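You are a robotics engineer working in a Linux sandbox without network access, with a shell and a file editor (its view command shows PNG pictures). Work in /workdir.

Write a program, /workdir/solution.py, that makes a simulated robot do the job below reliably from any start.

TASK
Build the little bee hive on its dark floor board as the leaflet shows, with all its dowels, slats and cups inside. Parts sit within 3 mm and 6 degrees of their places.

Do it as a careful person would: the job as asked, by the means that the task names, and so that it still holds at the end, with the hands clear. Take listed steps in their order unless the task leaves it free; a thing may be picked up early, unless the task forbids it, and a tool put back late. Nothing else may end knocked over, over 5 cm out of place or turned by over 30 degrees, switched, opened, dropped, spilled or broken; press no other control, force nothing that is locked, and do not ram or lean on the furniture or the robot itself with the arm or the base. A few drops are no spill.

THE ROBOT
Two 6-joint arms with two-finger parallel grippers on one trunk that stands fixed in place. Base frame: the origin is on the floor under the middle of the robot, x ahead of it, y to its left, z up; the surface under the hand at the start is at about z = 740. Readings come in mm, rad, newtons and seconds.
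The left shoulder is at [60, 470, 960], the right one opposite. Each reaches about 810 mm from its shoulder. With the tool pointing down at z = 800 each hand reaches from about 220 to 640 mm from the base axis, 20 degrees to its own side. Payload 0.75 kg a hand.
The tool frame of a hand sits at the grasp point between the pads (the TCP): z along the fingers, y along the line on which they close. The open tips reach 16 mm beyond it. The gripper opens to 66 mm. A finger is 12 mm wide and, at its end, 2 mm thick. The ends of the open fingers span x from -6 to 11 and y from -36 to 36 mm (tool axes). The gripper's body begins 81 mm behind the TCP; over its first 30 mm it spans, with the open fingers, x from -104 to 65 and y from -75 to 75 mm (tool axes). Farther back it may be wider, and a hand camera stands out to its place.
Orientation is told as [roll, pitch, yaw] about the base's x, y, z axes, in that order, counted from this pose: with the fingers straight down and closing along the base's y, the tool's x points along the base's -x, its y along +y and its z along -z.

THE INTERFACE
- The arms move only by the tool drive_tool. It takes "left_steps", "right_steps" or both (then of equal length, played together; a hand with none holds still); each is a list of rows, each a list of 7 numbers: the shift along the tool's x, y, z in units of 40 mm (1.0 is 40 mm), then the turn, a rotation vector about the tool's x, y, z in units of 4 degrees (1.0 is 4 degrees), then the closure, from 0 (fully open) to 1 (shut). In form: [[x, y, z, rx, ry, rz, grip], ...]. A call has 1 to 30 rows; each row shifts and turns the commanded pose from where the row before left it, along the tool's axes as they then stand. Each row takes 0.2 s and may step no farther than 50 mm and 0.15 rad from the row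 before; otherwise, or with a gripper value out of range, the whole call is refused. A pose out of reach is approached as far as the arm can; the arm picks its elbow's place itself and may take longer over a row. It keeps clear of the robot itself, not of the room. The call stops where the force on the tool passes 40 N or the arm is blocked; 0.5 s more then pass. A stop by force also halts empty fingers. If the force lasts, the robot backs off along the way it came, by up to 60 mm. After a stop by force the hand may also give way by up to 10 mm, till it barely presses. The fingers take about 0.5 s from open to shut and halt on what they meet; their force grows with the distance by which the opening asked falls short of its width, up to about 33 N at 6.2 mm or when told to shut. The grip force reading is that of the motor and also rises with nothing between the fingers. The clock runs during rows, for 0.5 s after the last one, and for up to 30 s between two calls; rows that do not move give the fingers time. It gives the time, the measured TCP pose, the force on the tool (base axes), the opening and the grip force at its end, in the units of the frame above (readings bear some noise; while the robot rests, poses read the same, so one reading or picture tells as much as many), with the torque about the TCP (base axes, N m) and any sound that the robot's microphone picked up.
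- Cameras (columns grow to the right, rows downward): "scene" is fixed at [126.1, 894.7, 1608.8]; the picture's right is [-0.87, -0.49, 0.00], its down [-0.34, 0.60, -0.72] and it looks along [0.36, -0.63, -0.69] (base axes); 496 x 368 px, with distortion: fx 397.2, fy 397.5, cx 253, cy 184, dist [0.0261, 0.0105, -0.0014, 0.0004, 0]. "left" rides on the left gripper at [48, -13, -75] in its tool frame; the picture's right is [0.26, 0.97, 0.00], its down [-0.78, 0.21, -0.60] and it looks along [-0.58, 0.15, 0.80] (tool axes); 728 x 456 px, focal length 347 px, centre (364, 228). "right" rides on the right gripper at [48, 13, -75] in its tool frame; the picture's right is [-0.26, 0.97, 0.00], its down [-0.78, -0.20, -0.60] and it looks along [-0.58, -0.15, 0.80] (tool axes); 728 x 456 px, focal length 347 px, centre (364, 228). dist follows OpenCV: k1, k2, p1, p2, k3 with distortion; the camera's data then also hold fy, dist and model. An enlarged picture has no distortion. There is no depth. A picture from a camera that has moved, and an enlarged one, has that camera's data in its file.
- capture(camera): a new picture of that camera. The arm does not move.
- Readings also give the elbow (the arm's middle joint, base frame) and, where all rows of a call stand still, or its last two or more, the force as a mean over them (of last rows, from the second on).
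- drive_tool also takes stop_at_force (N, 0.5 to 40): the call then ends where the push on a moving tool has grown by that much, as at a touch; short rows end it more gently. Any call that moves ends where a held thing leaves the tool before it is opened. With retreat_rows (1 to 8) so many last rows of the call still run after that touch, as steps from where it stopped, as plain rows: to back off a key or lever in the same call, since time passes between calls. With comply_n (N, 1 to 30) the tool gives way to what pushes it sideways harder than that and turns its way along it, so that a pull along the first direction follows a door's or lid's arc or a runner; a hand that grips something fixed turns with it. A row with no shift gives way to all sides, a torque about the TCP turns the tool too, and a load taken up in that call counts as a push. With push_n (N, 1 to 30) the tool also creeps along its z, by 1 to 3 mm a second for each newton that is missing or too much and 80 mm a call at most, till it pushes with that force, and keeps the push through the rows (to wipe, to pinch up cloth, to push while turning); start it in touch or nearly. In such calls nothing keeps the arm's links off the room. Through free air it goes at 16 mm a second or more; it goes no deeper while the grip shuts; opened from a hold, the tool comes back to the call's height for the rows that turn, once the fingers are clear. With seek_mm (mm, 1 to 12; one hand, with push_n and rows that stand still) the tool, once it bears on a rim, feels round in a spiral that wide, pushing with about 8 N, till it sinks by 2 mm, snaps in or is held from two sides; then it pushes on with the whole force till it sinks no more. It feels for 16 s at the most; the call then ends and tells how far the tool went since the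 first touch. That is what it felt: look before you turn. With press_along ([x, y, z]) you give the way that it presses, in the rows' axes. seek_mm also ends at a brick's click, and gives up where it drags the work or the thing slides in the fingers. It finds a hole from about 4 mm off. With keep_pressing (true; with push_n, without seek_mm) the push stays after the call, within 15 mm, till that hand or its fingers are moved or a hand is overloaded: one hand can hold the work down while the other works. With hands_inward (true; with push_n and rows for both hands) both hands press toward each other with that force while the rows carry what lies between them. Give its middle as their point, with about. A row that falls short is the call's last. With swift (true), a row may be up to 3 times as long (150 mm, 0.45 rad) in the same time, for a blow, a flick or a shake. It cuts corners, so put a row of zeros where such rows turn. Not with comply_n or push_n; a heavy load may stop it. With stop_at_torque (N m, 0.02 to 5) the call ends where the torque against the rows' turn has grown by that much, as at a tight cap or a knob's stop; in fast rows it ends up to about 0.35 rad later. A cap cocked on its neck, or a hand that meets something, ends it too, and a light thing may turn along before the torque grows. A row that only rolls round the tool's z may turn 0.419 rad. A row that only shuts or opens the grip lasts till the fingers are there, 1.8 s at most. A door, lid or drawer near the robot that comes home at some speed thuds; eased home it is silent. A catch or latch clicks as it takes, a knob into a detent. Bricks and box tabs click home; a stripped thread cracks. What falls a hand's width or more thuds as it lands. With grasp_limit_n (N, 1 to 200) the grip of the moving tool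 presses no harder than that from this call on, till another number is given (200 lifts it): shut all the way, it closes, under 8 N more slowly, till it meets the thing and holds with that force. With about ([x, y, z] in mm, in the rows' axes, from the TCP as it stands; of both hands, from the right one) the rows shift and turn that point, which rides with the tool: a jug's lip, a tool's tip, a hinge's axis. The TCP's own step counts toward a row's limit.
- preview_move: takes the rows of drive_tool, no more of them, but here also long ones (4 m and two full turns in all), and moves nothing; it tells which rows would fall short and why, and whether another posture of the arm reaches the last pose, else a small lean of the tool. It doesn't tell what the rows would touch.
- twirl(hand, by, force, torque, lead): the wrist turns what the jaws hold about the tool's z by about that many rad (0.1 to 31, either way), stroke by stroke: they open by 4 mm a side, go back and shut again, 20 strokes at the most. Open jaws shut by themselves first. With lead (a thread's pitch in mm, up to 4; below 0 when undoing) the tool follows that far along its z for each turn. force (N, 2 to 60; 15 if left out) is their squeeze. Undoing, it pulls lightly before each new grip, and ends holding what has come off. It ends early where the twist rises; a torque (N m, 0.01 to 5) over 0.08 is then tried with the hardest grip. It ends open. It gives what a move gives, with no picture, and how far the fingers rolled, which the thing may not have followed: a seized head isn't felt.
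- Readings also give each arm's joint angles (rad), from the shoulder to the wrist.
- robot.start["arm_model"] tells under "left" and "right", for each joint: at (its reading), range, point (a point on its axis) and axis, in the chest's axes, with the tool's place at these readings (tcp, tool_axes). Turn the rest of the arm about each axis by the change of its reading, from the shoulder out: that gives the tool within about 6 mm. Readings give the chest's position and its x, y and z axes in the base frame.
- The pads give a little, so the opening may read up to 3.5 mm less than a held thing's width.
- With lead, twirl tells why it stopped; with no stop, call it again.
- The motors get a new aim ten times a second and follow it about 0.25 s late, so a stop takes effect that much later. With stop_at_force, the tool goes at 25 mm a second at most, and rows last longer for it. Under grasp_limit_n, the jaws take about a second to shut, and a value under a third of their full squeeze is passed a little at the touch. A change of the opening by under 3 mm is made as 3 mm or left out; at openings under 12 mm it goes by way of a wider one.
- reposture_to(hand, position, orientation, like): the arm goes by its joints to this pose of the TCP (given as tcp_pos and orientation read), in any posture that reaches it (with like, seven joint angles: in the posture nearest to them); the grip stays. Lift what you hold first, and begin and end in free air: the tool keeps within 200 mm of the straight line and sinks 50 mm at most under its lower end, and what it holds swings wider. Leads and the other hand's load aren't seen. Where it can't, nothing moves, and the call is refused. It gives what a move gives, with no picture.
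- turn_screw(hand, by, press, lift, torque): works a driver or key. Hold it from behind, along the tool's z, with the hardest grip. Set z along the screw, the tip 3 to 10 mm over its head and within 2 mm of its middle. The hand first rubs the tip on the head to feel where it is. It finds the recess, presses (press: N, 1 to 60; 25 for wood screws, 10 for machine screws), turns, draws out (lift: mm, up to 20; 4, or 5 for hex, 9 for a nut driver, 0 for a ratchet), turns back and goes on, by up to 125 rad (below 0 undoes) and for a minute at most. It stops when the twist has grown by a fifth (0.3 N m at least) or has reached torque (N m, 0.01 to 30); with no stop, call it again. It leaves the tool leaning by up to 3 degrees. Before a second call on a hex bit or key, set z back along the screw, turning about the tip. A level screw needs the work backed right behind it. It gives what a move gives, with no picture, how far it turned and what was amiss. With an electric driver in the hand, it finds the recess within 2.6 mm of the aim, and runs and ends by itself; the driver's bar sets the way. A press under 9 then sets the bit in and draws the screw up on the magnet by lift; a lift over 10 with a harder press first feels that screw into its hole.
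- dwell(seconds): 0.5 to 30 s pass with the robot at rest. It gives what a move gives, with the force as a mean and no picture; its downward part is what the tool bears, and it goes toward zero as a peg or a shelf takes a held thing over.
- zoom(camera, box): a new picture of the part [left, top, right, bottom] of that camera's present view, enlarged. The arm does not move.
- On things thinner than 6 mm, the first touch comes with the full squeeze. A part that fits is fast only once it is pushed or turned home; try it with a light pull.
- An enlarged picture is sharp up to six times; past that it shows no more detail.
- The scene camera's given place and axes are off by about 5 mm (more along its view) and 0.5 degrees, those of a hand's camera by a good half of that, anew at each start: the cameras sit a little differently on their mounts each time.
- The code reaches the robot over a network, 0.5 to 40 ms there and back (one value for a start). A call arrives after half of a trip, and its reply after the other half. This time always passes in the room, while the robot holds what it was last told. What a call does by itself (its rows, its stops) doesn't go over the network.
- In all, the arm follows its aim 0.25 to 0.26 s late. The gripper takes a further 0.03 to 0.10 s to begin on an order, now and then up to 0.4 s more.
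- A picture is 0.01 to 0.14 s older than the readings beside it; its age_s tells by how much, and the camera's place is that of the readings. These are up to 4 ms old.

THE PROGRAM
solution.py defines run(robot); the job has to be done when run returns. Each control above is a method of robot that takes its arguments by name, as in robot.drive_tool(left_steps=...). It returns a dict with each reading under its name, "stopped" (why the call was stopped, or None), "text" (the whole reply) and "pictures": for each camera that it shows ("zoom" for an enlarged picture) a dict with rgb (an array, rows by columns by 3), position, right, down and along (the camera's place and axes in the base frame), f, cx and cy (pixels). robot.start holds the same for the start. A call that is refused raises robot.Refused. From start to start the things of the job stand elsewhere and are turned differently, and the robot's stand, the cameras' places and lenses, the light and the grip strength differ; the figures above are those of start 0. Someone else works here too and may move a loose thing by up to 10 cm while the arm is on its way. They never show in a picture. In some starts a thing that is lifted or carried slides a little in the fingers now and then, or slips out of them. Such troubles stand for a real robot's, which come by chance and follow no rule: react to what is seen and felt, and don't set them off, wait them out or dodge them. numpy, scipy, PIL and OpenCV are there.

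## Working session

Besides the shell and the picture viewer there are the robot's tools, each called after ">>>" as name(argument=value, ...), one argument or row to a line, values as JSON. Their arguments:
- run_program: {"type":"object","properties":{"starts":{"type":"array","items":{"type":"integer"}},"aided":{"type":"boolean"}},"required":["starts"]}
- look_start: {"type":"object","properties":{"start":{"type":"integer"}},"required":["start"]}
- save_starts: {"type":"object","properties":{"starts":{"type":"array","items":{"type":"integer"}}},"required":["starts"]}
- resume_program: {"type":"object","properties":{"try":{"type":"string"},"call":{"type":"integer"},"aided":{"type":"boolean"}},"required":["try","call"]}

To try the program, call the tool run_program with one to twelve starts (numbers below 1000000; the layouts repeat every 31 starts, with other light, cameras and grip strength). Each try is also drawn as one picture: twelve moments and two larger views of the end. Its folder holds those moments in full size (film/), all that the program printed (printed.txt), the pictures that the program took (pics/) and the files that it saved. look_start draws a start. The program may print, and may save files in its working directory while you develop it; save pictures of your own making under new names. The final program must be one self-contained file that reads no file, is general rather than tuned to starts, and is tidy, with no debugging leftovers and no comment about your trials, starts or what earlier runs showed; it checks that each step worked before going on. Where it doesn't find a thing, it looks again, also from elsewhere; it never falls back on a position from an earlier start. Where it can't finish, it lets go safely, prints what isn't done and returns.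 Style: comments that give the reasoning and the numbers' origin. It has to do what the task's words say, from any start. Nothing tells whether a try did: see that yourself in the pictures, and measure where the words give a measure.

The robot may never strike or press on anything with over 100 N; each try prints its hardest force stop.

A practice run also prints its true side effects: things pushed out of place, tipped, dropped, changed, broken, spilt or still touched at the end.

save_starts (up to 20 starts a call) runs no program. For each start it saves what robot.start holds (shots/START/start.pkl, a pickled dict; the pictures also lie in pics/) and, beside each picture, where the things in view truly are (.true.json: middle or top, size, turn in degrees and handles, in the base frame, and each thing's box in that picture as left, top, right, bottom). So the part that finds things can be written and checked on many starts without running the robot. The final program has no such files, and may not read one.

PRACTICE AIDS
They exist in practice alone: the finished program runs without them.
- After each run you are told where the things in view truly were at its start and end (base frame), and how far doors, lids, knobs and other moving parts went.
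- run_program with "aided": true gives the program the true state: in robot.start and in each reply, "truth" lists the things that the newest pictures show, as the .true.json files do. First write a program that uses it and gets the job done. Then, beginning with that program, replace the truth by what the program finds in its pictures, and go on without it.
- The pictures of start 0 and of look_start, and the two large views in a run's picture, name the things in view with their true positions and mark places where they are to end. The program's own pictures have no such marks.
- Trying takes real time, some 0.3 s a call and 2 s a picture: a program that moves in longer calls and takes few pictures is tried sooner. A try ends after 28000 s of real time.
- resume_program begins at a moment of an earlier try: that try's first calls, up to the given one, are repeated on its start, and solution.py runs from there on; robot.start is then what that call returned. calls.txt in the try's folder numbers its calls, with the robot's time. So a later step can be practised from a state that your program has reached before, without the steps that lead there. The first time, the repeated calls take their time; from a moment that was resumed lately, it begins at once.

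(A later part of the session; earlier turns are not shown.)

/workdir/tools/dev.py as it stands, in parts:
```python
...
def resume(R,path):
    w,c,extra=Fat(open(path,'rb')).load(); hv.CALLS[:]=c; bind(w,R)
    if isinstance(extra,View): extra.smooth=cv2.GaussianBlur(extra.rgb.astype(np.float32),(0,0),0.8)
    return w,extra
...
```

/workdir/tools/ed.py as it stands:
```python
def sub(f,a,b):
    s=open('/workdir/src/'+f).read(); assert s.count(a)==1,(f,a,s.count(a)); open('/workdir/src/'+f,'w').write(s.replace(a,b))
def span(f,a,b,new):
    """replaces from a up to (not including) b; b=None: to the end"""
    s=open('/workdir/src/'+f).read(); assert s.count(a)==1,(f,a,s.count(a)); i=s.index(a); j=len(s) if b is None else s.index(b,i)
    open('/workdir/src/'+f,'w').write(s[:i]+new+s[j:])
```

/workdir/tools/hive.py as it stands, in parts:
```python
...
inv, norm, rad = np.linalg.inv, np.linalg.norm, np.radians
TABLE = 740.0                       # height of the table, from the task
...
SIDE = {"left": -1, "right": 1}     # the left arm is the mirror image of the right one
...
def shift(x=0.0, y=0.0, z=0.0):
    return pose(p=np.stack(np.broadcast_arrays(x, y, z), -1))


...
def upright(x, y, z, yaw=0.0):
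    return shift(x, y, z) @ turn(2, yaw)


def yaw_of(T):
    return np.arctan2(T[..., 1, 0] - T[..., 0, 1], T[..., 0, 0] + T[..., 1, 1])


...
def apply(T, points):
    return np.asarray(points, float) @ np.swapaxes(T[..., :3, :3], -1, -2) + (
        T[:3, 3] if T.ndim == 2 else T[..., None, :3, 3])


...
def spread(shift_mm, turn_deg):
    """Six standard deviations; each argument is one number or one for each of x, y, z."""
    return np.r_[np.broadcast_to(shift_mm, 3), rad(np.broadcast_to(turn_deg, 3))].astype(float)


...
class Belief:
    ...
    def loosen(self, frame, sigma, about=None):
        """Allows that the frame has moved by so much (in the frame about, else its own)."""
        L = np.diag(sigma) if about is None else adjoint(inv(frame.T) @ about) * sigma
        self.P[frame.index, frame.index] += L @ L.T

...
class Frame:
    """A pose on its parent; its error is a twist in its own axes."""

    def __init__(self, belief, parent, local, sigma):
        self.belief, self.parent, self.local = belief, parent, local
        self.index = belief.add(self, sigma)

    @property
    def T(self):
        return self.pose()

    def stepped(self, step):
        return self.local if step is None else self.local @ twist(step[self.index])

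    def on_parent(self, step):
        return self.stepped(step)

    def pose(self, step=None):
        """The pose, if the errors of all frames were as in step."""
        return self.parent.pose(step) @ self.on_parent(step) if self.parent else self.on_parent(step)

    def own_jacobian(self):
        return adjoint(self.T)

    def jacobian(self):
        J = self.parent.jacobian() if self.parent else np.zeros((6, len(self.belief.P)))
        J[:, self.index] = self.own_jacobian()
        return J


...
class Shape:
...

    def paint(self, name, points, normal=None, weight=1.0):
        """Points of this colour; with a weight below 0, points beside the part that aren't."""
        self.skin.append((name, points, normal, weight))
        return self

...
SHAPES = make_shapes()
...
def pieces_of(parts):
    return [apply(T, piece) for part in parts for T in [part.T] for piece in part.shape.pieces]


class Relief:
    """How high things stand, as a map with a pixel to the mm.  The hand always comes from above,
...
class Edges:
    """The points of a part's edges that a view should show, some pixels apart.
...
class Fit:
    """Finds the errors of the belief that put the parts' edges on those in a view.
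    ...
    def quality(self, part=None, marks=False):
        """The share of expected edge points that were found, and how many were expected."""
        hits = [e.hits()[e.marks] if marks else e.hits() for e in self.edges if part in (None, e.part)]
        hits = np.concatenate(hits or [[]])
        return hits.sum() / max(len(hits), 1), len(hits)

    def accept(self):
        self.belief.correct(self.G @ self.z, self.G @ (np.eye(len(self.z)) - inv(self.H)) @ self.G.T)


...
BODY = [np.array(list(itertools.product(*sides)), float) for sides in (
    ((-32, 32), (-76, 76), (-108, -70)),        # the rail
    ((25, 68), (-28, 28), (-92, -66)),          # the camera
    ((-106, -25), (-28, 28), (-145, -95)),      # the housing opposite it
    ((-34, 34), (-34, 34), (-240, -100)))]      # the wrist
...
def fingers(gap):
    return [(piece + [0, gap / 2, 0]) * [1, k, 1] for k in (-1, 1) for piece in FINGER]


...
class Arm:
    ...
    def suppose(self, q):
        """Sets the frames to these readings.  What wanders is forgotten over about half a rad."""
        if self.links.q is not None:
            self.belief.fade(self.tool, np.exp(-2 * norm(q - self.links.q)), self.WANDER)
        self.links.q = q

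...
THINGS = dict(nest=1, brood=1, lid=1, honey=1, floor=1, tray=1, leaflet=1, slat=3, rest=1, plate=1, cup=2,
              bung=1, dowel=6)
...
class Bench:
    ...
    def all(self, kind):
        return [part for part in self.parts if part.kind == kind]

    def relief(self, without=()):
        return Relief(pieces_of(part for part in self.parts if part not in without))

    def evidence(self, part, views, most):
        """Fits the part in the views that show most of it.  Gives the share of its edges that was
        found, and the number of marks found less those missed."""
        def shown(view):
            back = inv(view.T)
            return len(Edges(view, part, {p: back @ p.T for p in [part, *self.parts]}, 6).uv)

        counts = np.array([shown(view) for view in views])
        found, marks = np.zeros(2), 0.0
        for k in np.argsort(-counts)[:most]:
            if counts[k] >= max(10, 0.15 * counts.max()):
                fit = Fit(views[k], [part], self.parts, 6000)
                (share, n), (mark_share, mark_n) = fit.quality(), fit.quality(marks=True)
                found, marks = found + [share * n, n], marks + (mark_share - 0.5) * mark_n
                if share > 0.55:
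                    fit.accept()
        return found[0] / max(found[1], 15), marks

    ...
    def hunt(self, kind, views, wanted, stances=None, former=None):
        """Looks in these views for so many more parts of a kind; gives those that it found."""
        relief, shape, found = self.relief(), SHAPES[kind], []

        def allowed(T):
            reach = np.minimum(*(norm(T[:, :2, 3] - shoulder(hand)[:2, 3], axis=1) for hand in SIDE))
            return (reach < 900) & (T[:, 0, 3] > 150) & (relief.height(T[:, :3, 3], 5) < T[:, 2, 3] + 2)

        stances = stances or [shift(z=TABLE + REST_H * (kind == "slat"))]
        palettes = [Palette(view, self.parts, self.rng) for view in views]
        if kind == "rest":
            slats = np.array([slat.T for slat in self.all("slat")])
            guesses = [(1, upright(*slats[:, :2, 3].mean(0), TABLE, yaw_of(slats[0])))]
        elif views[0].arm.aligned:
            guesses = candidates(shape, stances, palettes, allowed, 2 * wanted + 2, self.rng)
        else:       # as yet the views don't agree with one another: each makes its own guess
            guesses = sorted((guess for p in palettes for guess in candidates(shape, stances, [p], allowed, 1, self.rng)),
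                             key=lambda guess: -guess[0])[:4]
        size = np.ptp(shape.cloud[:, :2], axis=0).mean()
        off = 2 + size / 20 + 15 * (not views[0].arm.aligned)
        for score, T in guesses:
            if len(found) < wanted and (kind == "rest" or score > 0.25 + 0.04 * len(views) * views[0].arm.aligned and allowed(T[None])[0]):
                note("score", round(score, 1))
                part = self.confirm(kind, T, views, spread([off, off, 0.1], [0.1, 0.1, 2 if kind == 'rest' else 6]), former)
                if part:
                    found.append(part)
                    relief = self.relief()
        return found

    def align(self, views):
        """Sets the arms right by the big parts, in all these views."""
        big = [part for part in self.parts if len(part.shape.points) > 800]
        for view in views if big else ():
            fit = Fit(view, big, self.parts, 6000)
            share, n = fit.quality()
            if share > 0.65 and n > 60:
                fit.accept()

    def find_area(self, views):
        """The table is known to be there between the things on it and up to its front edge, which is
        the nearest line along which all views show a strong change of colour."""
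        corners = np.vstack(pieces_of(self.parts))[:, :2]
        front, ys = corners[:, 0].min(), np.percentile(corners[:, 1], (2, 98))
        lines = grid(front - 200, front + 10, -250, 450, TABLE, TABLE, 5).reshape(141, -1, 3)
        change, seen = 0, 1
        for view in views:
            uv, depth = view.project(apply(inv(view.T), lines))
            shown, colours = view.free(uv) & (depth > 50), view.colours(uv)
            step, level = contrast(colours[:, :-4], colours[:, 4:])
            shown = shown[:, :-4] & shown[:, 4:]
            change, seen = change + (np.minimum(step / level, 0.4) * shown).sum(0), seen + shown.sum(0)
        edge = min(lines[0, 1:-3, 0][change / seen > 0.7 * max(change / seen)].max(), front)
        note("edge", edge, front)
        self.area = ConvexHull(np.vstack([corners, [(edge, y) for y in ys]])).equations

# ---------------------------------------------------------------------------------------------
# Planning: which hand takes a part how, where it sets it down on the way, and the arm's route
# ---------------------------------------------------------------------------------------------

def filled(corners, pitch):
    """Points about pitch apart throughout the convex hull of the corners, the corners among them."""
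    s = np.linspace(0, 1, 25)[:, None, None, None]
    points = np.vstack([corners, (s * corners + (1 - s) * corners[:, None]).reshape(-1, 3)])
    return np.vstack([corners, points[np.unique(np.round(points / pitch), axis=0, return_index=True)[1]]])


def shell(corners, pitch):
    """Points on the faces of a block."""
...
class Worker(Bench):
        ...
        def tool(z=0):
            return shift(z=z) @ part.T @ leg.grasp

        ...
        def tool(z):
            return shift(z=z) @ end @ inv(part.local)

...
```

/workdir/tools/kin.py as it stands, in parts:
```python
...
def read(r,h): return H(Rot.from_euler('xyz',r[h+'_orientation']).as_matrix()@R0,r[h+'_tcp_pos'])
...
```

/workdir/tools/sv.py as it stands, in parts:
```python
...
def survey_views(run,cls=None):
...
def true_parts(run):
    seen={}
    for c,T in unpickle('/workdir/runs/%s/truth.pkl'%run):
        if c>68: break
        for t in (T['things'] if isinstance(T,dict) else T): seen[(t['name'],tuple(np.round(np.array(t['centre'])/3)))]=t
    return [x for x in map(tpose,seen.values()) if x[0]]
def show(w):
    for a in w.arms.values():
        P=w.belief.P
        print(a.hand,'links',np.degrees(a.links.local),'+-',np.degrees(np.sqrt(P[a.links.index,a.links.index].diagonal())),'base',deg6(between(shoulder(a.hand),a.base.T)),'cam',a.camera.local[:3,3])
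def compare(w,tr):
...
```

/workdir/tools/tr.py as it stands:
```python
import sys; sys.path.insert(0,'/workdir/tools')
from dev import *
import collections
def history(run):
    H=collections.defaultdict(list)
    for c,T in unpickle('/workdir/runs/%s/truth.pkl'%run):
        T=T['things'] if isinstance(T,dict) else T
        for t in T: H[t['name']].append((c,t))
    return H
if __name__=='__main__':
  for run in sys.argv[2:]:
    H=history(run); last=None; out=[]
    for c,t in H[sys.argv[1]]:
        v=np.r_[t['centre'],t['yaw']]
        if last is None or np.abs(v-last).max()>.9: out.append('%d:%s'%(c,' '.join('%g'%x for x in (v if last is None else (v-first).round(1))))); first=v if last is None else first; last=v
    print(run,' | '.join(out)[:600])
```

```bash
cd /workdir && cat > /tmp/d.py <<'EOF'
import sys; sys.path.insert(0,'/workdir/tools')
from tr import *
import re
for run in sys.argv[1:]:
    H=history(run); print(run)
    L=open('/workdir/runs/%s/log.txt'%run).read().split('\n')
    steps={int(l.split()[3]):int(l.split()[0]) for l in L if 'CHECKPOINT step' in l}
    def at(name,c):
        x=[t for cc,t in H.get(name,[]) if cc<=c]
        return np.r_[x[-1]['centre'][:2],(x[-1]['yaw']+135)%90-45] if x else np.full(3,np.nan)
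    for k,name in ((2,'nest'),(9,'brood'),(12,'honey'),(15,'lid'),(16,'end')):
        if k not in steps: continue
        w,_=resume(None,'/workdir/runs/%s/ck/%04d.pkl'%(run,steps[k])); F=w.all('floor')[0]
        fl=at('hive floor',steps[k])+[7.5,0,0]
        if np.isnan(fl[0]): fl=np.r_[np.round((at('nest box',steps[2])[0]+5)/50)*50,np.round((at('nest box',steps[2])[1]-20)/50)*50+20,0]
        o=[]
        for n,tn,dx in (('nest','nest box',5),('brood','brood box',0),('honey','honey box',0),('lid','hive lid',0)):
            p=w.all(n)[0]
            if p.built:
                T=inv(F.T)@p.T; t=at(tn,steps[k])+[dx,0,0]-fl
                o.append('%s est %4.1f %4.1f %4.1f true %4.1f %2.0f %2.0f'%(n[:2],T[0,3],T[1,3],(np.degrees(yaw_of(T))+45)%90-45,*t))
        print('  %-5s lean %.2f %.2f |'%(name,*np.degrees(F.T[:2,2])),' | '.join(o))
EOF
python3 /tmp/d.py 020_start14 020_start3 020_start16 020_start17 020_start31 020_start2; grep -E "centre|CHECKPOINT step (2|9|12|15) " runs/020_start14/log.txt
```

```text
020_start14
  nest  lean -0.02 0.04 | ne est -0.3 -0.6 -0.3 true -0.5 -1  0
  brood lean -0.06 0.04 | ne est -1.5 -0.4 -0.0 true -1.5 -1  0 | br est -0.1  0.2  0.0 true -0.5  0  0
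  honey lean -0.08 0.05 | ne est -1.2 -0.7  0.2 true -1.5 -1  0 | br est -1.0 -0.1  0.4 true -1.5  0  0 | ho est -0.7  0.4  0.1 true -1.5  0  0
  lid   lean -0.10 0.03 | ne est -0.3  0.3  0.4 true -1.5 -1  0 | br est -1.7  1.2  0.7 true -2.5  1  1 | ho est -2.2  1.4  0.5 true -2.5  3  1 | li est -2.0  0.7  0.1 true -1.5  2  0
  end   lean -0.12 0.04 | ne est -1.4 -0.3  0.5 true -1.5 -1  0 | br est -1.9  2.1  1.1 true -2.5  1  1 | ho est -2.5  2.9  0.9 true -3.5  3  1 | li est -2.6  2.9  0.7 true -3.5  3  1
020_start3
  nest  lean -0.02 0.07 | ne est -0.7  0.1 -0.1 true -1.5  0  0
  brood lean -0.00 0.06 | ne est -0.6 -1.3 -0.5 true -0.5 -1  0 | br est -0.0 -1.2 -0.3 true  0.5 -2  0
  honey lean -0.01 0.07 | ne est -0.7 -2.1 -0.5 true -0.5 -1  0 | br est -1.1 -2.1 -0.4 true -0.5 -2  0 | ho est -0.5 -1.1  0.3 true  0.5 -1  0
  lid   lean -0.05 0.04 | ne est -0.2 -0.2 -0.1 true -0.5  0  0 | br est -1.6 -0.4 -0.2 true -2.5  0  0 | ho est -1.5 -0.2 -0.0 true -0.5  2  0 | li est -0.7  0.1  0.1 true  0.5  2  0
  end   lean -0.06 0.04 | ne est -0.1  0.4 -0.1 true -0.5  0  0 | br est -1.7  0.8 -0.2 true -2.5  0  0 | ho est -1.8  1.1  0.0 true -1.5  2  0 | li est -1.3  1.5  0.1 true -2.5  3  0
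020_start16
  nest  lean -0.04 -0.01 | ne est -0.5  0.9 -0.1 true -1.5  1  0
  brood lean -0.07 0.00 | ne est -1.3 -1.0 -0.2 true -1.5 -1  0 | br est -1.2 -0.9 -0.0 true -0.5 -1  0
  honey lean -0.08 0.00 | ne est -1.1 -0.7 -0.5 true -1.5 -1  0 | br est -2.4  0.0 -0.2 true -1.5 -1  0 | ho est -0.8  0.6 -0.1 true -0.5  0  0
  lid   lean -0.10 -0.00 | ne est -0.4 -0.4 -0.4 true -1.5 -1  0 | br est -1.9 -0.1  0.2 true -1.5 -1  0 | ho est -1.8  2.0  0.4 true -1.5  1  0 | li est -1.2  1.9  0.2 true -0.5  0  0
  end   lean -0.10 -0.00 | ne est -0.5 -0.6 -0.4 true -1.5 -1  0 | br est -2.1 -0.5  0.1 true -1.5 -1  0 | ho est -2.0  1.4  0.2 true -1.5  1  0 | li est -1.5  1.0  0.2 true -0.5  0  0
020_start17
  nest  lean -0.02 0.04 | ne est  0.4 -1.4 -0.2 true -0.5 -1  0
  brood lean -0.03 0.03 | ne est -0.4 -1.7 -0.8 true -1.5 -2 -1 | br est -0.8 -2.4 -0.3 true -2.5 -2 -1
  honey lean -0.04 0.04 | ne est -0.2 -1.4 -0.7 true -1.5 -2 -1 | br est -1.9 -0.7 -0.8 true -1.5 -2 -1 | ho est -0.5 -0.4 -0.7 true -0.5 -1 -1
  lid   lean -0.05 0.03 | ne est -1.2 -1.6 -0.4 true -1.5 -2 -1 | br est -2.9 -0.9 -0.5 true -1.5 -2 -1 | ho est -0.3 -0.7 -0.3 true -0.5  0  0 | li est -0.5  0.0 -0.4 true -1.5  0  0
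  end   lean -0.05 0.03 | ne est -1.2 -1.4 -0.4 true -1.5 -2 -1 | br est -3.0 -0.5 -0.6 true -1.5 -2 -1 | ho est -0.5 -0.2 -0.4 true -1.5  0  0 | li est -0.7  0.7 -0.5 true -2.5  1  0
020_start31
  nest  lean -0.01 0.01 | ne est -0.1  0.3 -0.3 true  0.0  0  0
  brood lean -0.03 0.03 | ne est -1.0  0.7 -0.4 true -1.0  0  0 | br est -1.0 -0.3  0.1 true  0.0 -1  0
  honey lean -0.04 0.03 | ne est -0.9 -0.2 -0.6 true -1.0  0  0 | br est -0.8 -0.3 -0.4 true -1.0  0  0 | ho est -0.3  0.7 -0.0 true  0.0  1  0
  lid   lean -0.05 0.03 | ne est -1.2  0.7 -0.5 true -1.0  0  0 | br est -1.5  0.5 -0.4 true -1.0  0  0 | ho est -0.6  1.0 -0.4 true  0.0  0  0 | li est -0.5 -0.1 -0.4 true  0.0 -1  0
  end   lean -0.06 0.03 | ne est -1.3  1.1 -0.5 true -1.0  0  0 | br est -1.7  1.3 -0.4 true -1.0  0  0 | ho est -1.0  2.3 -0.4 true -1.0  1  0 | li est -1.0  1.6 -0.4 true -1.0  2  0
020_start2
  nest  lean -0.06 0.07 | ne est  0.1 -0.4 -0.1 true  0.0  0  0
  brood lean -0.06 0.06 | ne est -1.1  1.1  0.1 true -1.0  1  0 | br est  0.5  0.2  0.2 true  0.0 -1  0
  honey lean -0.08 0.05 | ne est -0.3  0.5  0.0 true -1.0  1  0 | br est -0.1  0.4  0.2 true -1.0  0  0 | ho est -0.8  0.9  0.0 true -2.0  0  0
  lid   lean -0.09 0.04 | ne est -0.8  0.6 -0.1 true -1.0  1  0 | br est -0.0 -0.1 -0.2 true -1.0  0  0 | ho est  0.0  0.0 -0.5 true -1.0  1 -1 | li est  0.5  0.3 -0.4 true  0.0  1 -1
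  end   lean -0.09 0.04 | ne est -0.8  0.8 -0.2 true -1.0  1  0 | br est -0.2  0.4 -0.3 true -1.0  0  0 | ho est -0.2  0.6 -0.6 true -1.0  1 -1 | li est  0.2  1.1 -0.5 true -1.0  2 -1
153  centre [-0.9  0.8  0.2] aim [0.0 0.0 0.0]
154  centre [-0.5 -0.4 -0.3] aim [ 0.6 -0.6 -0.1]
159 CHECKPOINT step 2 t=208 cpu=30
392  centre [-1.4  0.5 -0.3] aim [0.0 0.0 0.0]
393  centre [-0.2  0.4  0.2] aim [ 1.0 -0.3  0.2]
399 CHECKPOINT step 9 t=611 cpu=67
491  centre [-0.8  0.9  0.4] aim [0.0 0.0 0.0]
492  centre [-0.2  0.1  0.3] aim [ 0.6 -0.7 -0.3]
498 CHECKPOINT step 12 t=759 cpu=78
627  centre [-1.5  1.4  0.3] aim [0.0 0.0 0.0]
628  centre [-1.0  1.5  0.5] aim [ 1.0 -1.0 -0.2]
629  centre [-0.6 -0.2 -0.2] aim [ 1.7 -2.0 -0.5]
636 CHECKPOINT step 15 t=1005 cpu=99
```

```bash
cd /workdir && cat > /tmp/e.py <<'EOF'
import sys; sys.path.insert(0,'/workdir/tools')
from tr import *
for run in sys.argv[1:]:
    H=history(run); L=open('/workdir/runs/%s/log.txt'%run).read().split('\n')
    steps={int(l.split()[3]):int(l.split()[0]) for l in L if 'CHECKPOINT step' in l}
    tags={int(l.split()[0]):l.split()[2] for l in L if '  see ' in l}
    legs=[(int(l.split()[0]),l.split()[2]+'-'+l.split()[3][0]) for l in L if ' LEG ' in l]
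    last={}; out=[]
    o=np.r_[np.round((H['nest box'][-1][1]['centre'][0]+5)/50)*50,np.round((H['nest box'][-1][1]['centre'][1]-20)/50)*50+20]
    for c in sorted(tags):
        s=[]
        for n,k,dx in (('hive floor',0,7.5),('nest box',2,5),('brood box',9,0),('honey box',12,0)):
            x=[t for cc,t in H.get(n,[]) if cc==c]
            if x and c>=steps[k]-8:
                v=tuple(np.r_[np.array(x[0]['centre'][:2])+[dx,0]-o,x[0]['yaw']+90])
                if last.get(n)!=v: s.append('%s(%g,%g%s)'%(n[:2] if k else 'fl',v[0],v[1],'/%g'%v[2] if v[2] else ''))
                last[n]=v
        if s and c>steps[2]-8: out.append('%s %s: %s'%([n for cc,n in legs if cc<c][-1],tags[c],' '.join(s)))
    print(run,' | '.join(out)); print()
EOF
python3 /tmp/e.py 020_start14 020_start3 020_start16 020_start17 020_start31 020_start2 020_start7 020_start4 020_start5 020_start12 020_start13
```

```text
020_start14 nest-l home: ne(-1,0) | nest-l check: ne(0,-1) | plate-l home: ne(1,-1) | slat-l home: ne(-1,0) | slat-l home: ne(-2,1) | slat-r home: ne(1,2/1) | slat-r home: ne(-1,-1) | dowel-l home: ne(-1,0) | brood-l home: br(-1,0) | brood-l check: ne(-1,-1) br(0,0) | dowel-l home: br(0,-1) | dowel-l home: br(-1,-1) | dowel-l check: br(-1,0) | honey-l home: ho(-1,0) | cup-l home: ho(-2,1/1) | cup-l home: br(-1,1) ho(-3,3/1) | lid-r home: br(-2,1/1) ho(-2,3/1) | bung-l home: ho(-3,3/1)

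020_start3 nest-l check: ne(-1,0) | plate-l home: ne(-1,1) | slat-l home: fl(-0.5,0) ne(-2,2) | slat-r home: ne(-1,1) | slat-r home: ne(-2,-1) | slat-r home: ne(-1,-1) | slat-r home: ne(-1,-2/-1) | dowel-l home: ne(-1,-1/-1) | dowel-l home: ne(-1,-1) | brood-l check: br(0,-2) | dowel-l home: br(-1,-2/-1) | honey-r home: br(-1,-2) ho(0,-2/-1) | honey-r check: ho(0,-1) | cup-l home: ho(-1,-1) | cup-l check: ho(-1,0) | cup-l home: br(-3,1) ho(-3,0) | lid-r home: ne(-1,0) br(-3,0) ho(-4,-1) | lid-r check: ho(-1,2) | bung-l home: ho(-2,2)

020_start16 nest-l home: ne(-1,1) | plate-l home: ne(0,1) | slat-l home: ne(-2,1) | slat-l home: fl(-0.5,0) ne(-2,2) | slat-r home: ne(-2,-2) | slat-r check: ne(-2,-1) | brood-l home: br(-3,0) | brood-l check: br(-1,-1) | dowel-l home: br(-2,-1) | honey-l check: ho(-1,0) | cup-l home: ho(-2,1) | lid-r home: br(-3,-1) ho(-4,0) | lid-r check: br(-2,-1) ho(-2,1) | lid-l home: ho(-2,0) | lid-l check: ho(-2,1)

020_start17 nest-l home: ne(-1,-1) | nest-l check: ne(0,-1) | plate-l home: ne(1,-1/-1) | slat-l home: ne(0,-1) | slat-l home: ne(-1,-1) | slat-l home: ne(-1,-1/-1) | brood-l home: ne(-1,-2/-1) br(-1,-3/-1) | brood-l check: br(-2,-2/-1) | honey-l home: ho(-2,-1/-1) | honey-l check: br(-1,-2/-1) ho(0,-1/-1) | lid-l home: ho(0,0) | bung-l home: ho(-1,0)

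020_start31 nest-l home: ne(0,0) | plate-l home: ne(1,1/-1) | slat-l home: ne(0,0/-1) | slat-l home: ne(-1,0) | slat-l home: ne(-1,1) | slat-l check: ne(-1,0) | dowel-l home: ne(-1,0/-1) | brood-l home: br(-2,1/-1) | brood-l check: ne(-1,0) br(0,-1) | dowel-l home: br(0,0) | honey-r home: br(-1,-1) | honey-r check: br(-1,0) ho(0,1) | cup-l home: ho(-1,1) | lid-l home: ho(0,1) | lid-l check: ho(0,0) | bung-l home: ho(-1,1)

020_start2 nest-l home: ne(0,2/1) | nest-l check: ne(0,0) | slat-l rim: ne(0,0/1) | slat-l home: ne(-2,2) | slat-l check: ne(-2,1) | slat-l home: ne(-2,2) | brood-l home: br(-2,2/1) | brood-l check: ne(-1,1) br(0,-1) | dowel-l home: br(0,0) | honey-r home: br(-1,0) | honey-r check: ho(-2,0) | cup-l home: ho(-1,-1/-1) | cup-l home: ho(-1,0/-1) | lid-r home: br(-2,-1) ho(-3,-2) | lid-r check: br(-1,0) ho(-1,1/-1)

020_start7 nest-l check: ne(-1,0) | plate-l home: ne(0,0) | plate-l home: ne(1,-1) | plate-l check: ne(4,-2) | slat-l home: ne(1,0) | slat-l home: ne(1,1) | slat-l home: ne(0,1) | brood-l check: ne(1,1) br(2,0) | honey-l home: br(1,0) ho(0,0) | cup-l home: br(1,1) ho(0,1) | cup-l home: br(0,1) ho(-1,2) | lid-r home: ho(-1,2/-1) | lid-r check: ho(1,2) | bung-l home: ho(0,2)

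020_start4 nest-l home: ne(-1,0) | plate-r home: ne(-1,-1/1) | slat-l home: ne(0,1/1) | slat-l home: ne(-1,2/1) | slat-r home: ne(0,2) | slat-r home: ne(-2,-1) | slat-r home: ne(-1,-2/-1) | slat-r rim: ne(-1,-1/-1) | slat-r home: ne(-2,-1) | slat-r home: ne(-3,-1) | dowel-r check: ne(-2,-1) | brood-r home: br(-3,0) | brood-r check: ne(-2,0) br(-1,1) | honey-r check: ho(-1,-1) | cup-r home: br(-3,-1/1) ho(-4,-2) | cup-r home: br(-3,-1) ho(-4,-3) | lid-r home: ho(-4,-2) | lid-r check: ho(-4,-2/1) | bung-l home: br(-3,0) ho(-4,1) | bung-l check: ho(-4,0)

020_start5 nest-l home: ne(0,1) | nest-l check: ne(0,0) | plate-l home: ne(0,1) | slat-l home: ne(-2,1) | slat-l home: ne(-2,2) | slat-l home: ne(-1,1) | slat-l home: ne(-2,2) | brood-l check: ne(1,-1) br(1,-1) | dowel-l home: br(0,-1) | dowel-l check: br(0,-2) | honey-r check: br(1,0/-1) ho(0,0) | cup-l home: ho(0,1) | cup-l home: ho(-1,1) | cup-l check: ho(-1,1/-1) | lid-r home: ne(0,-1) br(0,0) ho(-1,2) | lid-r check: ne(1,-1) br(0,0/-1) ho(1,2) | bung-l home: ne(0,-1) ho(0,2)

020_start12 nest-l home: ne(-1,0) | plate-l home: ne(-1,1/-1) | slat-l home: ne(0,1/-1) | slat-l home: ne(-1,0/-1) | slat-l home: ne(-2,1) | brood-l home: br(-1,2) | brood-l check: ne(0,1) br(0,0) | dowel-l home: br(0,1) | honey-r home: ne(-1,0) br(-2,-1) ho(-1,0) | honey-r check: ho(-2,-2/-1) | cup-l home: ho(-3,-1) | cup-l home: ho(-3,0) | lid-r home: ho(-3,-1) | lid-r check: br(-1,1) ho(-1,1)

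020_start13 nest-l check: ne(0,0/1) | plate-l home: ne(1,0/1) | plate-l home: ne(1,-1/1) | slat-l home: ne(-1,0) | slat-r home: ne(-1,-2) | slat-r check: ne(-1,-1) | slat-r home: ne(-1,-2/-1) | dowel-l home: ne(-1,-2) | brood-l check: br(-1,-2) | dowel-l home: br(-1,-2/-1) | honey-r home: ho(-1,-3/-1) | honey-r check: ho(0,0) | cup-l check: br(-1,-1/-1) | cup-r home: br(-1,-2/-1) ho(-1,-1/-1) | bung-l home: ho(-2,0/-1)
```

```bash
cd /workdir && awk '$1>=600 && $1<=665' runs/020_start14/log.txt | cut -c1-150 | grep -v slid
```

```text
600   see home ho92/134 cu97/167 cu93/77
600  home [-0.8  0.3 -1.7  1.4 -0.2 -0.1] F [-3.8  2.3  2.8] h -1.4
605 travel left 4 [-0.3 -1.7  0.2 -0.1 -0.3 -0.2]
606   see check ho93/276
606   refit cup 96/97
606  as left 0.96 [ 0.8 -0.0 -2.4 -0.1  0.5  0.0] F [ 1.2 -1.2 -2.2] h -2.3
606   refit cup 89/102
606  as seated 0.89 [ 0.5  1.5 -0.7  0.2  0.6 -0.0] F [ 1.2 -1.2 -2.2] h -0.5
606 CHECKPOINT step 14 t=959 cpu=98
606 LEG lid right True tilt 54 [ 555.8 -464.0  739.9] [552.9  70.2 919.3]
607 travel left 22 [-0.8 -0.0  1.3  0.0  0.0  0.1]
608 travel right 22 [ 1.3 -0.7 -0.3 -0.2 -0.1 -0.2]
609   see hover li79/283 re77/70
611  near [ 0.3  0.0  0.2  0.2 -0.0 -0.2]
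613   see down li67/225 re42/9
613  down [-0.4  0.5 -1.7  0.1 -0.0  0.3] [-5.2  0.8  2.3]
614  gap 17.6 [ 0.3  0.7 -1.9  0.2 -0.1  0.2]
616   see lifted li73/228
616 CHECKPOINT picked t=979 cpu=98
618 travel right 32 [-1.2 -0.5  1.0  0.0  0.0 -0.0]
619   see over li70/228
619  ways [30.3 28.1 27.7 13.6]
622   see rim li70/228
622  rim [ 1.2  1.6 -5.8 -0.2  0.2 -0.3] F [ 2.4  1.4 -0.1] h 8.6
623  rim [-1.5 -0.6 -0.1 -0.1 -0.1  0.1] F [ 0.0  0.1 -1.3] h 14.8
624  swept [-1.2 -4.9  1.9  0.7 -1.0 -0.4] F [-3.4 -5.2 -0.6] h 3.7
625  in [-0.0 -1.7  0.6 -0.4  0.3  0.1] F [-7.9 -8.8 -0.4] h 1.4
627   see home li70/228
627  home [ 0.9 -0.9  1.2  0.2 -0.0 -0.3] F [-4.6 -5.4  4.2] h 1.4
627  centre [-1.5  1.4  0.3] aim [0.0 0.0 0.0]
628  centre [-1.0  1.5  0.5] aim [ 1.0 -1.0 -0.2]
629  centre [-0.6 -0.2 -0.2] aim [ 1.7 -2.0 -0.5]
635 travel right 12 [-0.6  0.7  2.3  0.2 -0.1 -0.1]
636   see check br98/59 ho94/146
636   refit lid 83/339
636  as left 0.83 [ 0.2 -0.8  0.2  0.2 -0.0 -0.5] F [-0.5 -0.3  0.9] h 0.4
636   refit lid 83/340
636  as seated 0.83 [ 0.2 -0.8  0.0  0.1 -0.0 -0.4] F [-0.5 -0.3  0.9] h 0.1
636 CHECKPOINT step 15 t=1005 cpu=99
636 LEG bung left True tilt 28 [398.0 147.0 740.1] [554.7  68.7 926.8]
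637 travel right 21 [ 1.6 -0.6  0.1 -0.4 -0.1  0.4]
638 travel left 20 [ 2.1 -2.4  2.1  0.2 -0.1  0.2]
639   see hover ne79/127 br98/60 ho78/30 fl96/157 tr94/391 pl85/45 bu79/86
641  near [ 1.4  0.7 -1.0 -0.0  0.0 -0.0]
643   see down ne89/46 br78/23 fl96/90 tr94/175 bu67/127
643  down [-0.1  1.7  0.4  0.1  0.0  4.7] [ 0.7 -1.2  1.0]
644  gap 22.2 [-0.5  1.3 -0.5  0.0  0.2  4.5]
646   see lifted ne90/28 br67/42 fl93/118 tr94/354 bu67/88
646 CHECKPOINT picked t=1024 cpu=100
647 travel left 23 [ 0.1 -3.1  0.7 -0.2 -0.2 -0.2]
648   see over li70/321 bu74/88
648  ways [30.4 29.9 29.6  1.2]
651   see rim li72/310 bu76/87
651  rim [ 0.4 -1.7 -0.4 -0.2  0.2  0.2] F [ 8.5 -5.8  0.8] h 18.2
652  swept [ 2.2 -0.4 13.9  5.0 -5.1 -0.1] F [-2.3  1.7 -0.1] h 14.7
653  in [-0.0 -0.1 11.7  0.1  0.2  0.1] F [ 7.3 -5.7  4.4] h 11.7
654  stirred [ 3.2 -2.3  2.9 -0.9 -0.7 -0.1] F [-6.0  4.1 -3.4] h 3.1
656   see home li69/273 bu87/48
656  home [-1.6  1.7  0.3  1.2  1.3 -0.7] F [-0.2 -1.4 10.4] h 0.5
662 travel left 13 [ 0.8  1.5 -0.8  0.1  0.2 -0.0]
663   see check li77/390 ho95/53
663   refit bung 90/62
663  as left 0.90 [-0.7  0.4  0.6  0.3  1.5 -0.1] F [ 5.1 -2.9  0.1] h 0.8
663   refit bung 88/61
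663  as seated 0.88 [-0.7  0.5  0.3  0.2  0.8 -0.0] F [ 5.1 -2.9  0.1] h 0.4
663 CHECKPOINT step 16 t=1051 cpu=101
664 travel left 20 [-1.6  0.5  1.8  0.3  0.2  0.6]
```

```bash
cd /workdir && awk '$1>=266' runs/020_start9/log.txt | cut -c1-150 | head -70; grep -B12 -A3 "isn't in the hand" runs/020_start2/log.txt | cut -c1-150
```

```text
266 travel left 17 [-0.8  2.3  0.8 -0.2  0.0  0.0]
267   see check ne83/501 br79/57 ho86/145 fl95/46 tr94/38
267   refit plate 88/226
267  as left 0.88 [-0.9 -0.3  1.1 -0.4 -1.9 -1.1] F [ 0.1 -0.3  0.7] h 1.3
267   refit plate 88/222
267  as seated 0.88 [-0.6 -0.3  0.5 -0.3 -1.6 -1.1] F [ 0.1 -0.3  0.7] h 0.7
267 CHECKPOINT step 3 t=416 cpu=42
267 LEG slat left True tilt 20 [327.3 -35.7 752.0] [484.7 154.6 821.2]
268 travel left 8 [-0.1  1.5  2.0 -0.3 -0.1 -0.1]
269   see hover ne94/30 ho79/49 fl91/139 sl70/88 sl77/108 sl79/74 bu82/84
271  near [-1.0 -0.9 -1.0  0.2 -0.0 -0.3]
273   see down ne96/18 ho76/55 fl94/44 sl73/68 sl73/156 sl74/79 bu60/9
273  down [-0.4  0.8 -1.9  0.3  0.2 -0.1] [-1.0  2.9  1.4]
274  gap 10.7 [ 0.7 -0.1 -1.9 -0.1 -0.1  0.1]
276   see lifted ne94/12 li45/29 ho93/32 fl91/86 sl79/86 sl77/95 sl79/84 bu75/43
276    slid [-0.1 -0.1 -0.2 -1.2  0.7  0.1]
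276 CHECKPOINT picked t=428 cpu=46
277 travel left 16 [ 0.8  1.8  1.9  0.0 -0.0  0.1]
278   see over ne94/211 ho76/34 sl83/96
278    slid [-0.0 -0.2 -0.2 -0.9  0.8  0.2]
278  ways [31.0 31.0 29.0 29.0]
281   see rim ne90/285 ho89/91 sl87/96
281    slid [ 0.0 -0.1 -0.1 -0.5 -0.1  0.2]
281  rim [-0.4 -1.4  1.2  0.3 -0.0 -0.0] F [-0.2 -0.9  1.6] h 20.0
282  swept [ -1.6   0.1   3.9 -10.1   2.6   0.1] F [ 4.8 -3.4 -0.1] h 8.1
283  in [-2.2  0.7  4.2 -0.2  0.2  0.3] F [-3.0  2.5  2.9] h 4.5
285   see home ne88/274 ho87/15 sl88/89
285    slid [-0.3 -0.1 -1.0 -0.7  8.5  0.4]
285  home [-3.5  0.5 -1.1  0.9  8.7 -0.1] F [ 0.6 -0.4  2.8] h 9.5
289   see rim ne93/226 ho72/12 sl87/93
289    slid [ 0.2 -0.0  0.2 -0.4  0.9  0.1]
289  rim [-0.2  0.1 -0.3  0.4  1.0  0.4] F [ 1.5 -0.3  0.7] h 20.0
290  swept [-0.3 -0.0  4.3 10.2  2.3  0.3] F [ 4.3 -4.3  0.3] h 8.2
291  in [-2.0  0.1  2.4  0.1  0.4  0.3] F [ 3.9 -2.9  1.2] h 2.9
293   see home ne83/273 sl52/87
293   refit slat 90/91
293    slid [-3.7 -0.2  2.8 -2.1 10.5  0.7]
293  home [ 1.1  0.8 -3.9  2.2 10.9  0.0] F [-0.5 -0.2  3.0] h 9.5
297   see rim ne89/308 ho92/40 sl88/95
297    slid [ 0.1 -0.1 -0.1 -0.2 -0.1  0.3]
297  rim [-1.7 -1.3 -0.7  0.2 -0.1  0.1] F [ 0.0 -0.8  1.5] h 18.4
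298  rim [-1.5 -0.3 -0.4 -0.1 -0.2 -0.0] F [ 0.5 -1.0  1.2] h 18.8
299  swept [ -3.0  -1.2   6.3 -10.0  -2.0  -0.3] F [-0.9  0.4  3.6] h 9.8
300  in [-3.8 -0.1  1.9  0.2  0.5 -0.2] F [-2.8  2.2  1.1] h 2.6
302   see home ne81/300 sl38/81
302   refit slat 38/43
302 TROUBLE the slat isn't in the hand as it was taken
303 TROUBLE there is no room to set the slat down
303 TROUBLE there is no room to set the slat down
303 TROUBLE there is no room to set the slat down
303 TROUBLE there is no room to set the slat down
303 TROUBLE there is no room to set the slat down
303 TROUBLE there is no room to set the slat down
303 TROUBLE there is no room to set the slat down
303 TROUBLE there is no room to set the slat down
303 TROUBLE there is no room to set the slat down
303 TROUBLE there is no room to set the slat down
303 TROUBLE there is no room to set the slat down
303 Traceback (most recent call last):
  File "solution.py", line 10, in run
    w.put_in(*step)
    ~~~~~~~~^^^^^^^
  File "/workdir/tools/hive.py", line 1918, in put_in
    raise Trouble("the %s isn't in its place" % kind)
hive.Trouble: the slat isn't in its place
303 CHECKPOINT failed t=474 cpu=47
103 CHECKPOINT picked t=142 cpu=27
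105 travel left 42 [-0.1  0.1 -2.0  0.1  0.0 -0.1]
106   see over ne85/57 ho59/23 fl97/91 tr100/14 do67/42
106    slid [ 0.3 -0.0 -0.4  0.1  0.1 -0.0]
106  ways [30.0]
109   see rim ne90/43 ho56/14 fl93/74 tr100/18 do88/45
109    slid [ 0.2 -0.0 -0.3  0.1  0.2 -0.0]
109  rim [-0.9 -0.9 -0.7 -0.4  0.1 -0.3] F [ 0.8 -0.6  1.0] h 15.7
110  swept [-1.5  1.3 11.7 -0.1  0.1  0.5] F [ 1.3 -1.6  3.0] h 11.7
111  in [-1.8  0.9  7.4  0.0  0.2  0.3] F [-1.0 -2.2  1.9] h 7.4
113   see home ne88/30 fl96/49 tr98/27 do51/16
113   refit dowel 33/7
113 TROUBLE the dowel isn't in the hand as it was taken
115 travel left 9 [ 0.4  0.4 -0.2 -0.1 -0.3 -0.0]
116   see over ne86/48 fl98/96 tr50/51 bu68/77 do90/40
116    slid [-0.0  0.0 -0.2  0.1 -1.3 -0.0]
--
130 CHECKPOINT picked t=177 cpu=29
131 travel left 11 [-1.6  1.0  0.9 -0.1 -0.0  0.2]
132   see over ne88/60 fl97/103 tr100/23 bu77/45 do64/64
132    slid [ 0.2 -0.0 -0.2 -0.1  0.2  0.0]
132  ways [30.0]
135   see rim ne90/45 fl95/96 tr94/33 bu74/32 do77/65
135    slid [ 0.1 -0.0 -0.1 -0.0 -0.0  0.0]
135  rim [ 0.3 -0.1 -0.6 -0.1  0.1  0.2] F [0.0 0.6 0.0] h 15.7
136  swept [-1.5  0.1 10.3 -0.0  0.2  0.0] F [0.7 1.6 2.6] h 10.3
137  in [-1.4 -0.0  8.3  0.1  0.3 -0.1] F [ 1.3 -0.5  2.8] h 8.4
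139   see home ne85/30 fl93/82 tr96/33 bu72/25 do30/12
139   refit dowel 45/25
139 TROUBLE the dowel isn't in the hand as it was taken
141 travel left 11 [-0.4 -0.5 -0.9 -0.1  0.2  0.1]
142   see over ne79/8 fl97/77 tr88/202 bu89/12 do86/65
142    slid [-0.0 -0.0 -0.2 -0.0 -0.7  0.0]
```

```bash
cd /workdir && cp -r src old/src020 && cat tools/ed.py tools/build.py && python3 - <<'EOF'
import sys; sys.path.insert(0,'tools')
from ed import *
# ---- bench
sub('g_bench','''    def relief(self, without=()):
        return Relief(pieces_of(part for part in self.parts if part not in without))
''','''    def relief(self, without=(), hands=()):
        return Relief(pieces_of(part for part in self.parts if part not in without)
                      + [apply(arm.tool.T, piece) for arm in hands for piece in BODY + fingers(arm.gap)])
''')
sub('g_bench','''                if share > 0.55:
                    fit.accept()
        return found''','''                if share > (0.7 if part.shape.big else 0.55):
                    fit.accept()
        return found''')
span('g_bench','    def align(self, views):','    def find_area','''    def align(self, views):
        """Sets the arms right by the big parts, clearest views first.  True fits find 80 to 95 % of
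        the edges; one that takes the inside of a wall for its outside finds about half."""
        big = [part for part in self.parts if part.shape.big]
        counts = np.array([[self.expected(part, view) for part in big] + [0] for view in views])
        for k in np.argsort(-counts.max(1)):
            parts = [part for part, count in zip(big, counts[k]) if count > 70]
            while parts:
                fit = Fit(views[k], parts, self.parts, 6000)
                good = [part for part in parts if fit.quality(part)[0] > 0.72]
                if good == parts:
                    fit.accept()
                    break
                parts = good

    def missing(self):
        return {kind: count - len(self.all(kind)) for kind, count in THINGS.items() if count > len(self.all(kind))}

    def take_stock(self, views):
        """Finds what is missing.  First each arm is set right by a big part on its own side."""
        known = list(self.parts)
        for hand, arm in self.arms.items():
            own = [view for view in views if view.arm is arm]
            for kind in ("nest", "brood", "honey", "lid")[::-SIDE[hand]]:
                if own and not arm.aligned and not self.all(kind):
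                    self.hunt(kind, own, 1)
                    self.align(own)
        for kind, count in self.missing().items():
            self.hunt(kind, views, count)
            if kind == "floor":
                self.align(views)
        for arm in self.arms.values():
            arm.suppose(arm.q)
        for part in self.parts:
            if part not in known:
                self.belief.loosen(part, spread([0.7, 0.7, 0], [0, 0, 0.3]))

''')
span('g_bench','    def evidence(self','        found, marks = np.zeros(2)','''    def expected(self, part, view):
        """How many points of the part's edges the view should show."""
        back = inv(view.T)
        return len(Edges(view, part, {p: back @ p.T for p in [part, *self.parts]}, 6).uv)

    def evidence(self, part, views, most):
        """Fits the part in the views that show most of it.  Gives the share of its edges that was
        found, and the number of marks found less those missed."""
        counts = np.array([self.expected(part, view) for view in views])
''')
sub('g_bench','''            guesses = [(1, upright(*slats[:, :2, 3].mean(0), TABLE, yaw_of(slats[0])))]''','''            guesses = [(1, upright(*slats[:, :2, 3].mean(0), TABLE, yaw_of(slats[0])))] if len(slats) == 3 else []''')
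sub('c_shapes','''    def paint(self, name''','''    @property
    def big(self):
        return len(self.points) > 800

    def paint(self, name''')
EOF
grep -n "points) > 800" src/*.py; python3 - <<'EOF'
import sys; sys.path.insert(0,'/workdir/tools')
from hive import *
print({k:len(s.points) for k,s in SHAPES.items()})
EOF
```

```text
def sub(f,a,b):
    s=open('/workdir/src/'+f).read(); assert s.count(a)==1,(f,a,s.count(a)); open('/workdir/src/'+f,'w').write(s.replace(a,b))
def span(f,a,b,new):
    """replaces from a up to (not including) b; b=None: to the end"""
    s=open('/workdir/src/'+f).read(); assert s.count(a)==1,(f,a,s.count(a)); i=s.index(a); j=len(s) if b is None else s.index(b,i)
    open('/workdir/src/'+f,'w').write(s[:i]+new+s[j:])
import glob,sys
src=''.join(open(f).read() for f in sorted(glob.glob('/workdir/src/[a-z]_*.py')))
open('/workdir/tools/hive.py','w').write(src+open('/workdir/tools/notes.py').read())
src/g_bench.py:93:        big = [part for part in self.parts if len(part.shape.points) > 800]
src/i_skills.py:159:        sign = max(group, key=lambda p: (len(p.shape.points) > 800, p.T[2, 3]))
src/j_job.py:101:            if part.built and len(part.shape.points) > 800:
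{'floor': 1824, 'nest': 3042, 'brood': 2516, 'honey': 2306, 'lid': 2740, 'plate': 464, 'dowel': 96, 'cup': 249, 'bung': 192, 'slat': 628, 'tray': 1474, 'rest': 1112, 'leaflet': 1446}Traceback (most recent call last):
  File "<stdin>", line 4, in <module>
  File "/workdir/tools/ed.py", line 2, in sub
    s=open('/workdir/src/'+f).read(); assert s.count(a)==1,(f,a,s.count(a)); open('/workdir/src/'+f,'w').write(s.replace(a,b))
      ~~~~^^^^^^^^^^^^^^^^^^^
FileNotFoundError: [Errno 2] No such file or directory: '/workdir/src/g_bench'
```

```bash
cd /workdir && sed -i "s#'/workdir/src/'+f#'/workdir/src/'+f.replace('.py','')+'.py'#g" tools/ed.py && python3 - <<'EOF'
import sys; sys.path.insert(0,'tools')
from ed import *
# ---- bench
sub('g_bench','''    def relief(self, without=()):
        return Relief(pieces_of(part for part in self.parts if part not in without))
''','''    def relief(self, without=(), hands=()):
        return Relief(pieces_of(part for part in self.parts if part not in without)
                      + [apply(arm.tool.T, piece) for arm in hands for piece in BODY + fingers(arm.gap)])
''')
sub('g_bench','''                if share > 0.55:
                    fit.accept()
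        return found''','''                if share > (0.7 if part.shape.big else 0.55):
                    fit.accept()
        return found''')
span('g_bench','    def align(self, views):','    def find_area','''    def align(self, views):
        """Sets the arms right by the big parts, clearest views first.  True fits find 80 to 95 % of
        the edges; one that takes the inside of a wall for its outside finds about half."""
        big = [part for part in self.parts if part.shape.big]
        counts = np.array([[self.expected(part, view) for part in big] + [0] for view in views])
        for k in np.argsort(-counts.max(1)):
            parts = [part for part, count in zip(big, counts[k]) if count > 70]
            while parts:
                fit = Fit(views[k], parts, self.parts, 6000)
                good = [part for part in parts if fit.quality(part)[0] > 0.72]
                if good == parts:
                    fit.accept()
                    break
                parts = good

    def missing(self):
        return {kind: count - len(self.all(kind)) for kind, count in THINGS.items() if count > len(self.all(kind))}

    def take_stock(self, views):
        """Finds what is missing.  First each arm is set right by a big part on its own side."""
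        known = list(self.parts)
        for hand, arm in self.arms.items():
            own = [view for view in views if view.arm is arm]
            for kind in ("nest", "brood", "honey", "lid")[::-SIDE[hand]]:
                if own and not arm.aligned and not self.all(kind):
                    self.hunt(kind, own, 1)
                    self.align(own)
        for kind, count in self.missing().items():
            self.hunt(kind, views, count)
            if kind == "floor":
                self.align(views)
        for arm in self.arms.values():
            arm.suppose(arm.q)
        for part in self.parts:
            if part not in known:
                self.belief.loosen(part, spread([0.7, 0.7, 0], [0, 0, 0.3]))

''')
span('g_bench','    def evidence(self','        found, marks = np.zeros(2)','''    def expected(self, part, view):
        """How many points of the part's edges the view should show."""
        back = inv(view.T)
        return len(Edges(view, part, {p: back @ p.T for p in [part, *self.parts]}, 6).uv)

    def evidence(self, part, views, most):
        """Fits the part in the views that show most of it.  Gives the share of its edges that was
        found, and the number of marks found less those missed."""
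        counts = np.array([self.expected(part, view) for view in views])
''')
sub('g_bench','''            guesses = [(1, upright(*slats[:, :2, 3].mean(0), TABLE, yaw_of(slats[0])))]''','''            guesses = [(1, upright(*slats[:, :2, 3].mean(0), TABLE, yaw_of(slats[0])))] if len(slats) == 3 else []''')
sub('c_shapes','''    def paint(self, name''','''    @property
    def big(self):
        return len(self.points) > 800

    def paint(self, name''')
sub('i_skills','(len(p.shape.points) > 800, p.T[2, 3])','(p.shape.big, p.T[2, 3])')
sub('j_job','len(part.shape.points) > 800','part.shape.big')
EOF
python3 tools/build.py; cat > tools/stock_test.py <<'EOF'
import sys; sys.path.insert(0,'/workdir/tools')
from sv import *
off=np.array(eval(os.environ.get('OFF','[0,0]')),float)
for run in sys.argv[1:]:
    w,views=survey_views(run); hv.LOG=open('/tmp/st_%s.log'%run,'w'); t=time.time()
    w.arms['right'].base.local=shift(*off)@w.arms['right'].base.local
    V=sum(views.values(),[]); w.take_stock(V); c=compare(w,true_parts(run)); d=np.median([x[1] for x in c],0)
    print(run,'%.0fs'%(time.time()-t),w.missing(),d.round(),'worst %.1f'%max(norm(x[1]-d) for x in c if norm(x[1]-d)<40),' '.join('%s %.0f,%.0f/%.1f'%(k[:2],*(e-d),a) for k,e,a in c if norm(e-d)>5 or abs(a)>2),flush=True)
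EOF
(python3 tools/stock_test.py 020_start{9,2,3,4,5,7} > /tmp/o1 & python3 tools/stock_test.py 020_start{12,13,14,16,17,31} > /tmp/o2; wait; cat /tmp/o1 /tmp/o2)
```

```text
020_start9 21s {} [2.0 3.0] worst 3.7 
020_start2 21s {} [-1.0 -0.0] worst 1.1 
020_start3 21s {} [-7.0 -2.0] worst 1.5 
020_start4 21s {} [2.0 0.0] worst 2.5 
020_start5 22s {} [0.0 0.0] worst 1.5 
020_start7 21s {} [-2.0 -4.0] worst 3.7 
020_start12 21s {} [-1.0  1.0] worst 1.0 
020_start13 21s {} [ 6.0 -6.0] worst 4.6 
020_start14 22s {} [ 2.0 -1.0] worst 16.2 sl 15,-5/-0.3 re 1,11/-0.3
020_start16 22s {} [ 9.0 -3.0] worst 2.1 
020_start17 21s {} [ 6.0 -0.0] worst 1.2 
020_start31 20s {} [4.0 2.0] worst 1.2 
```

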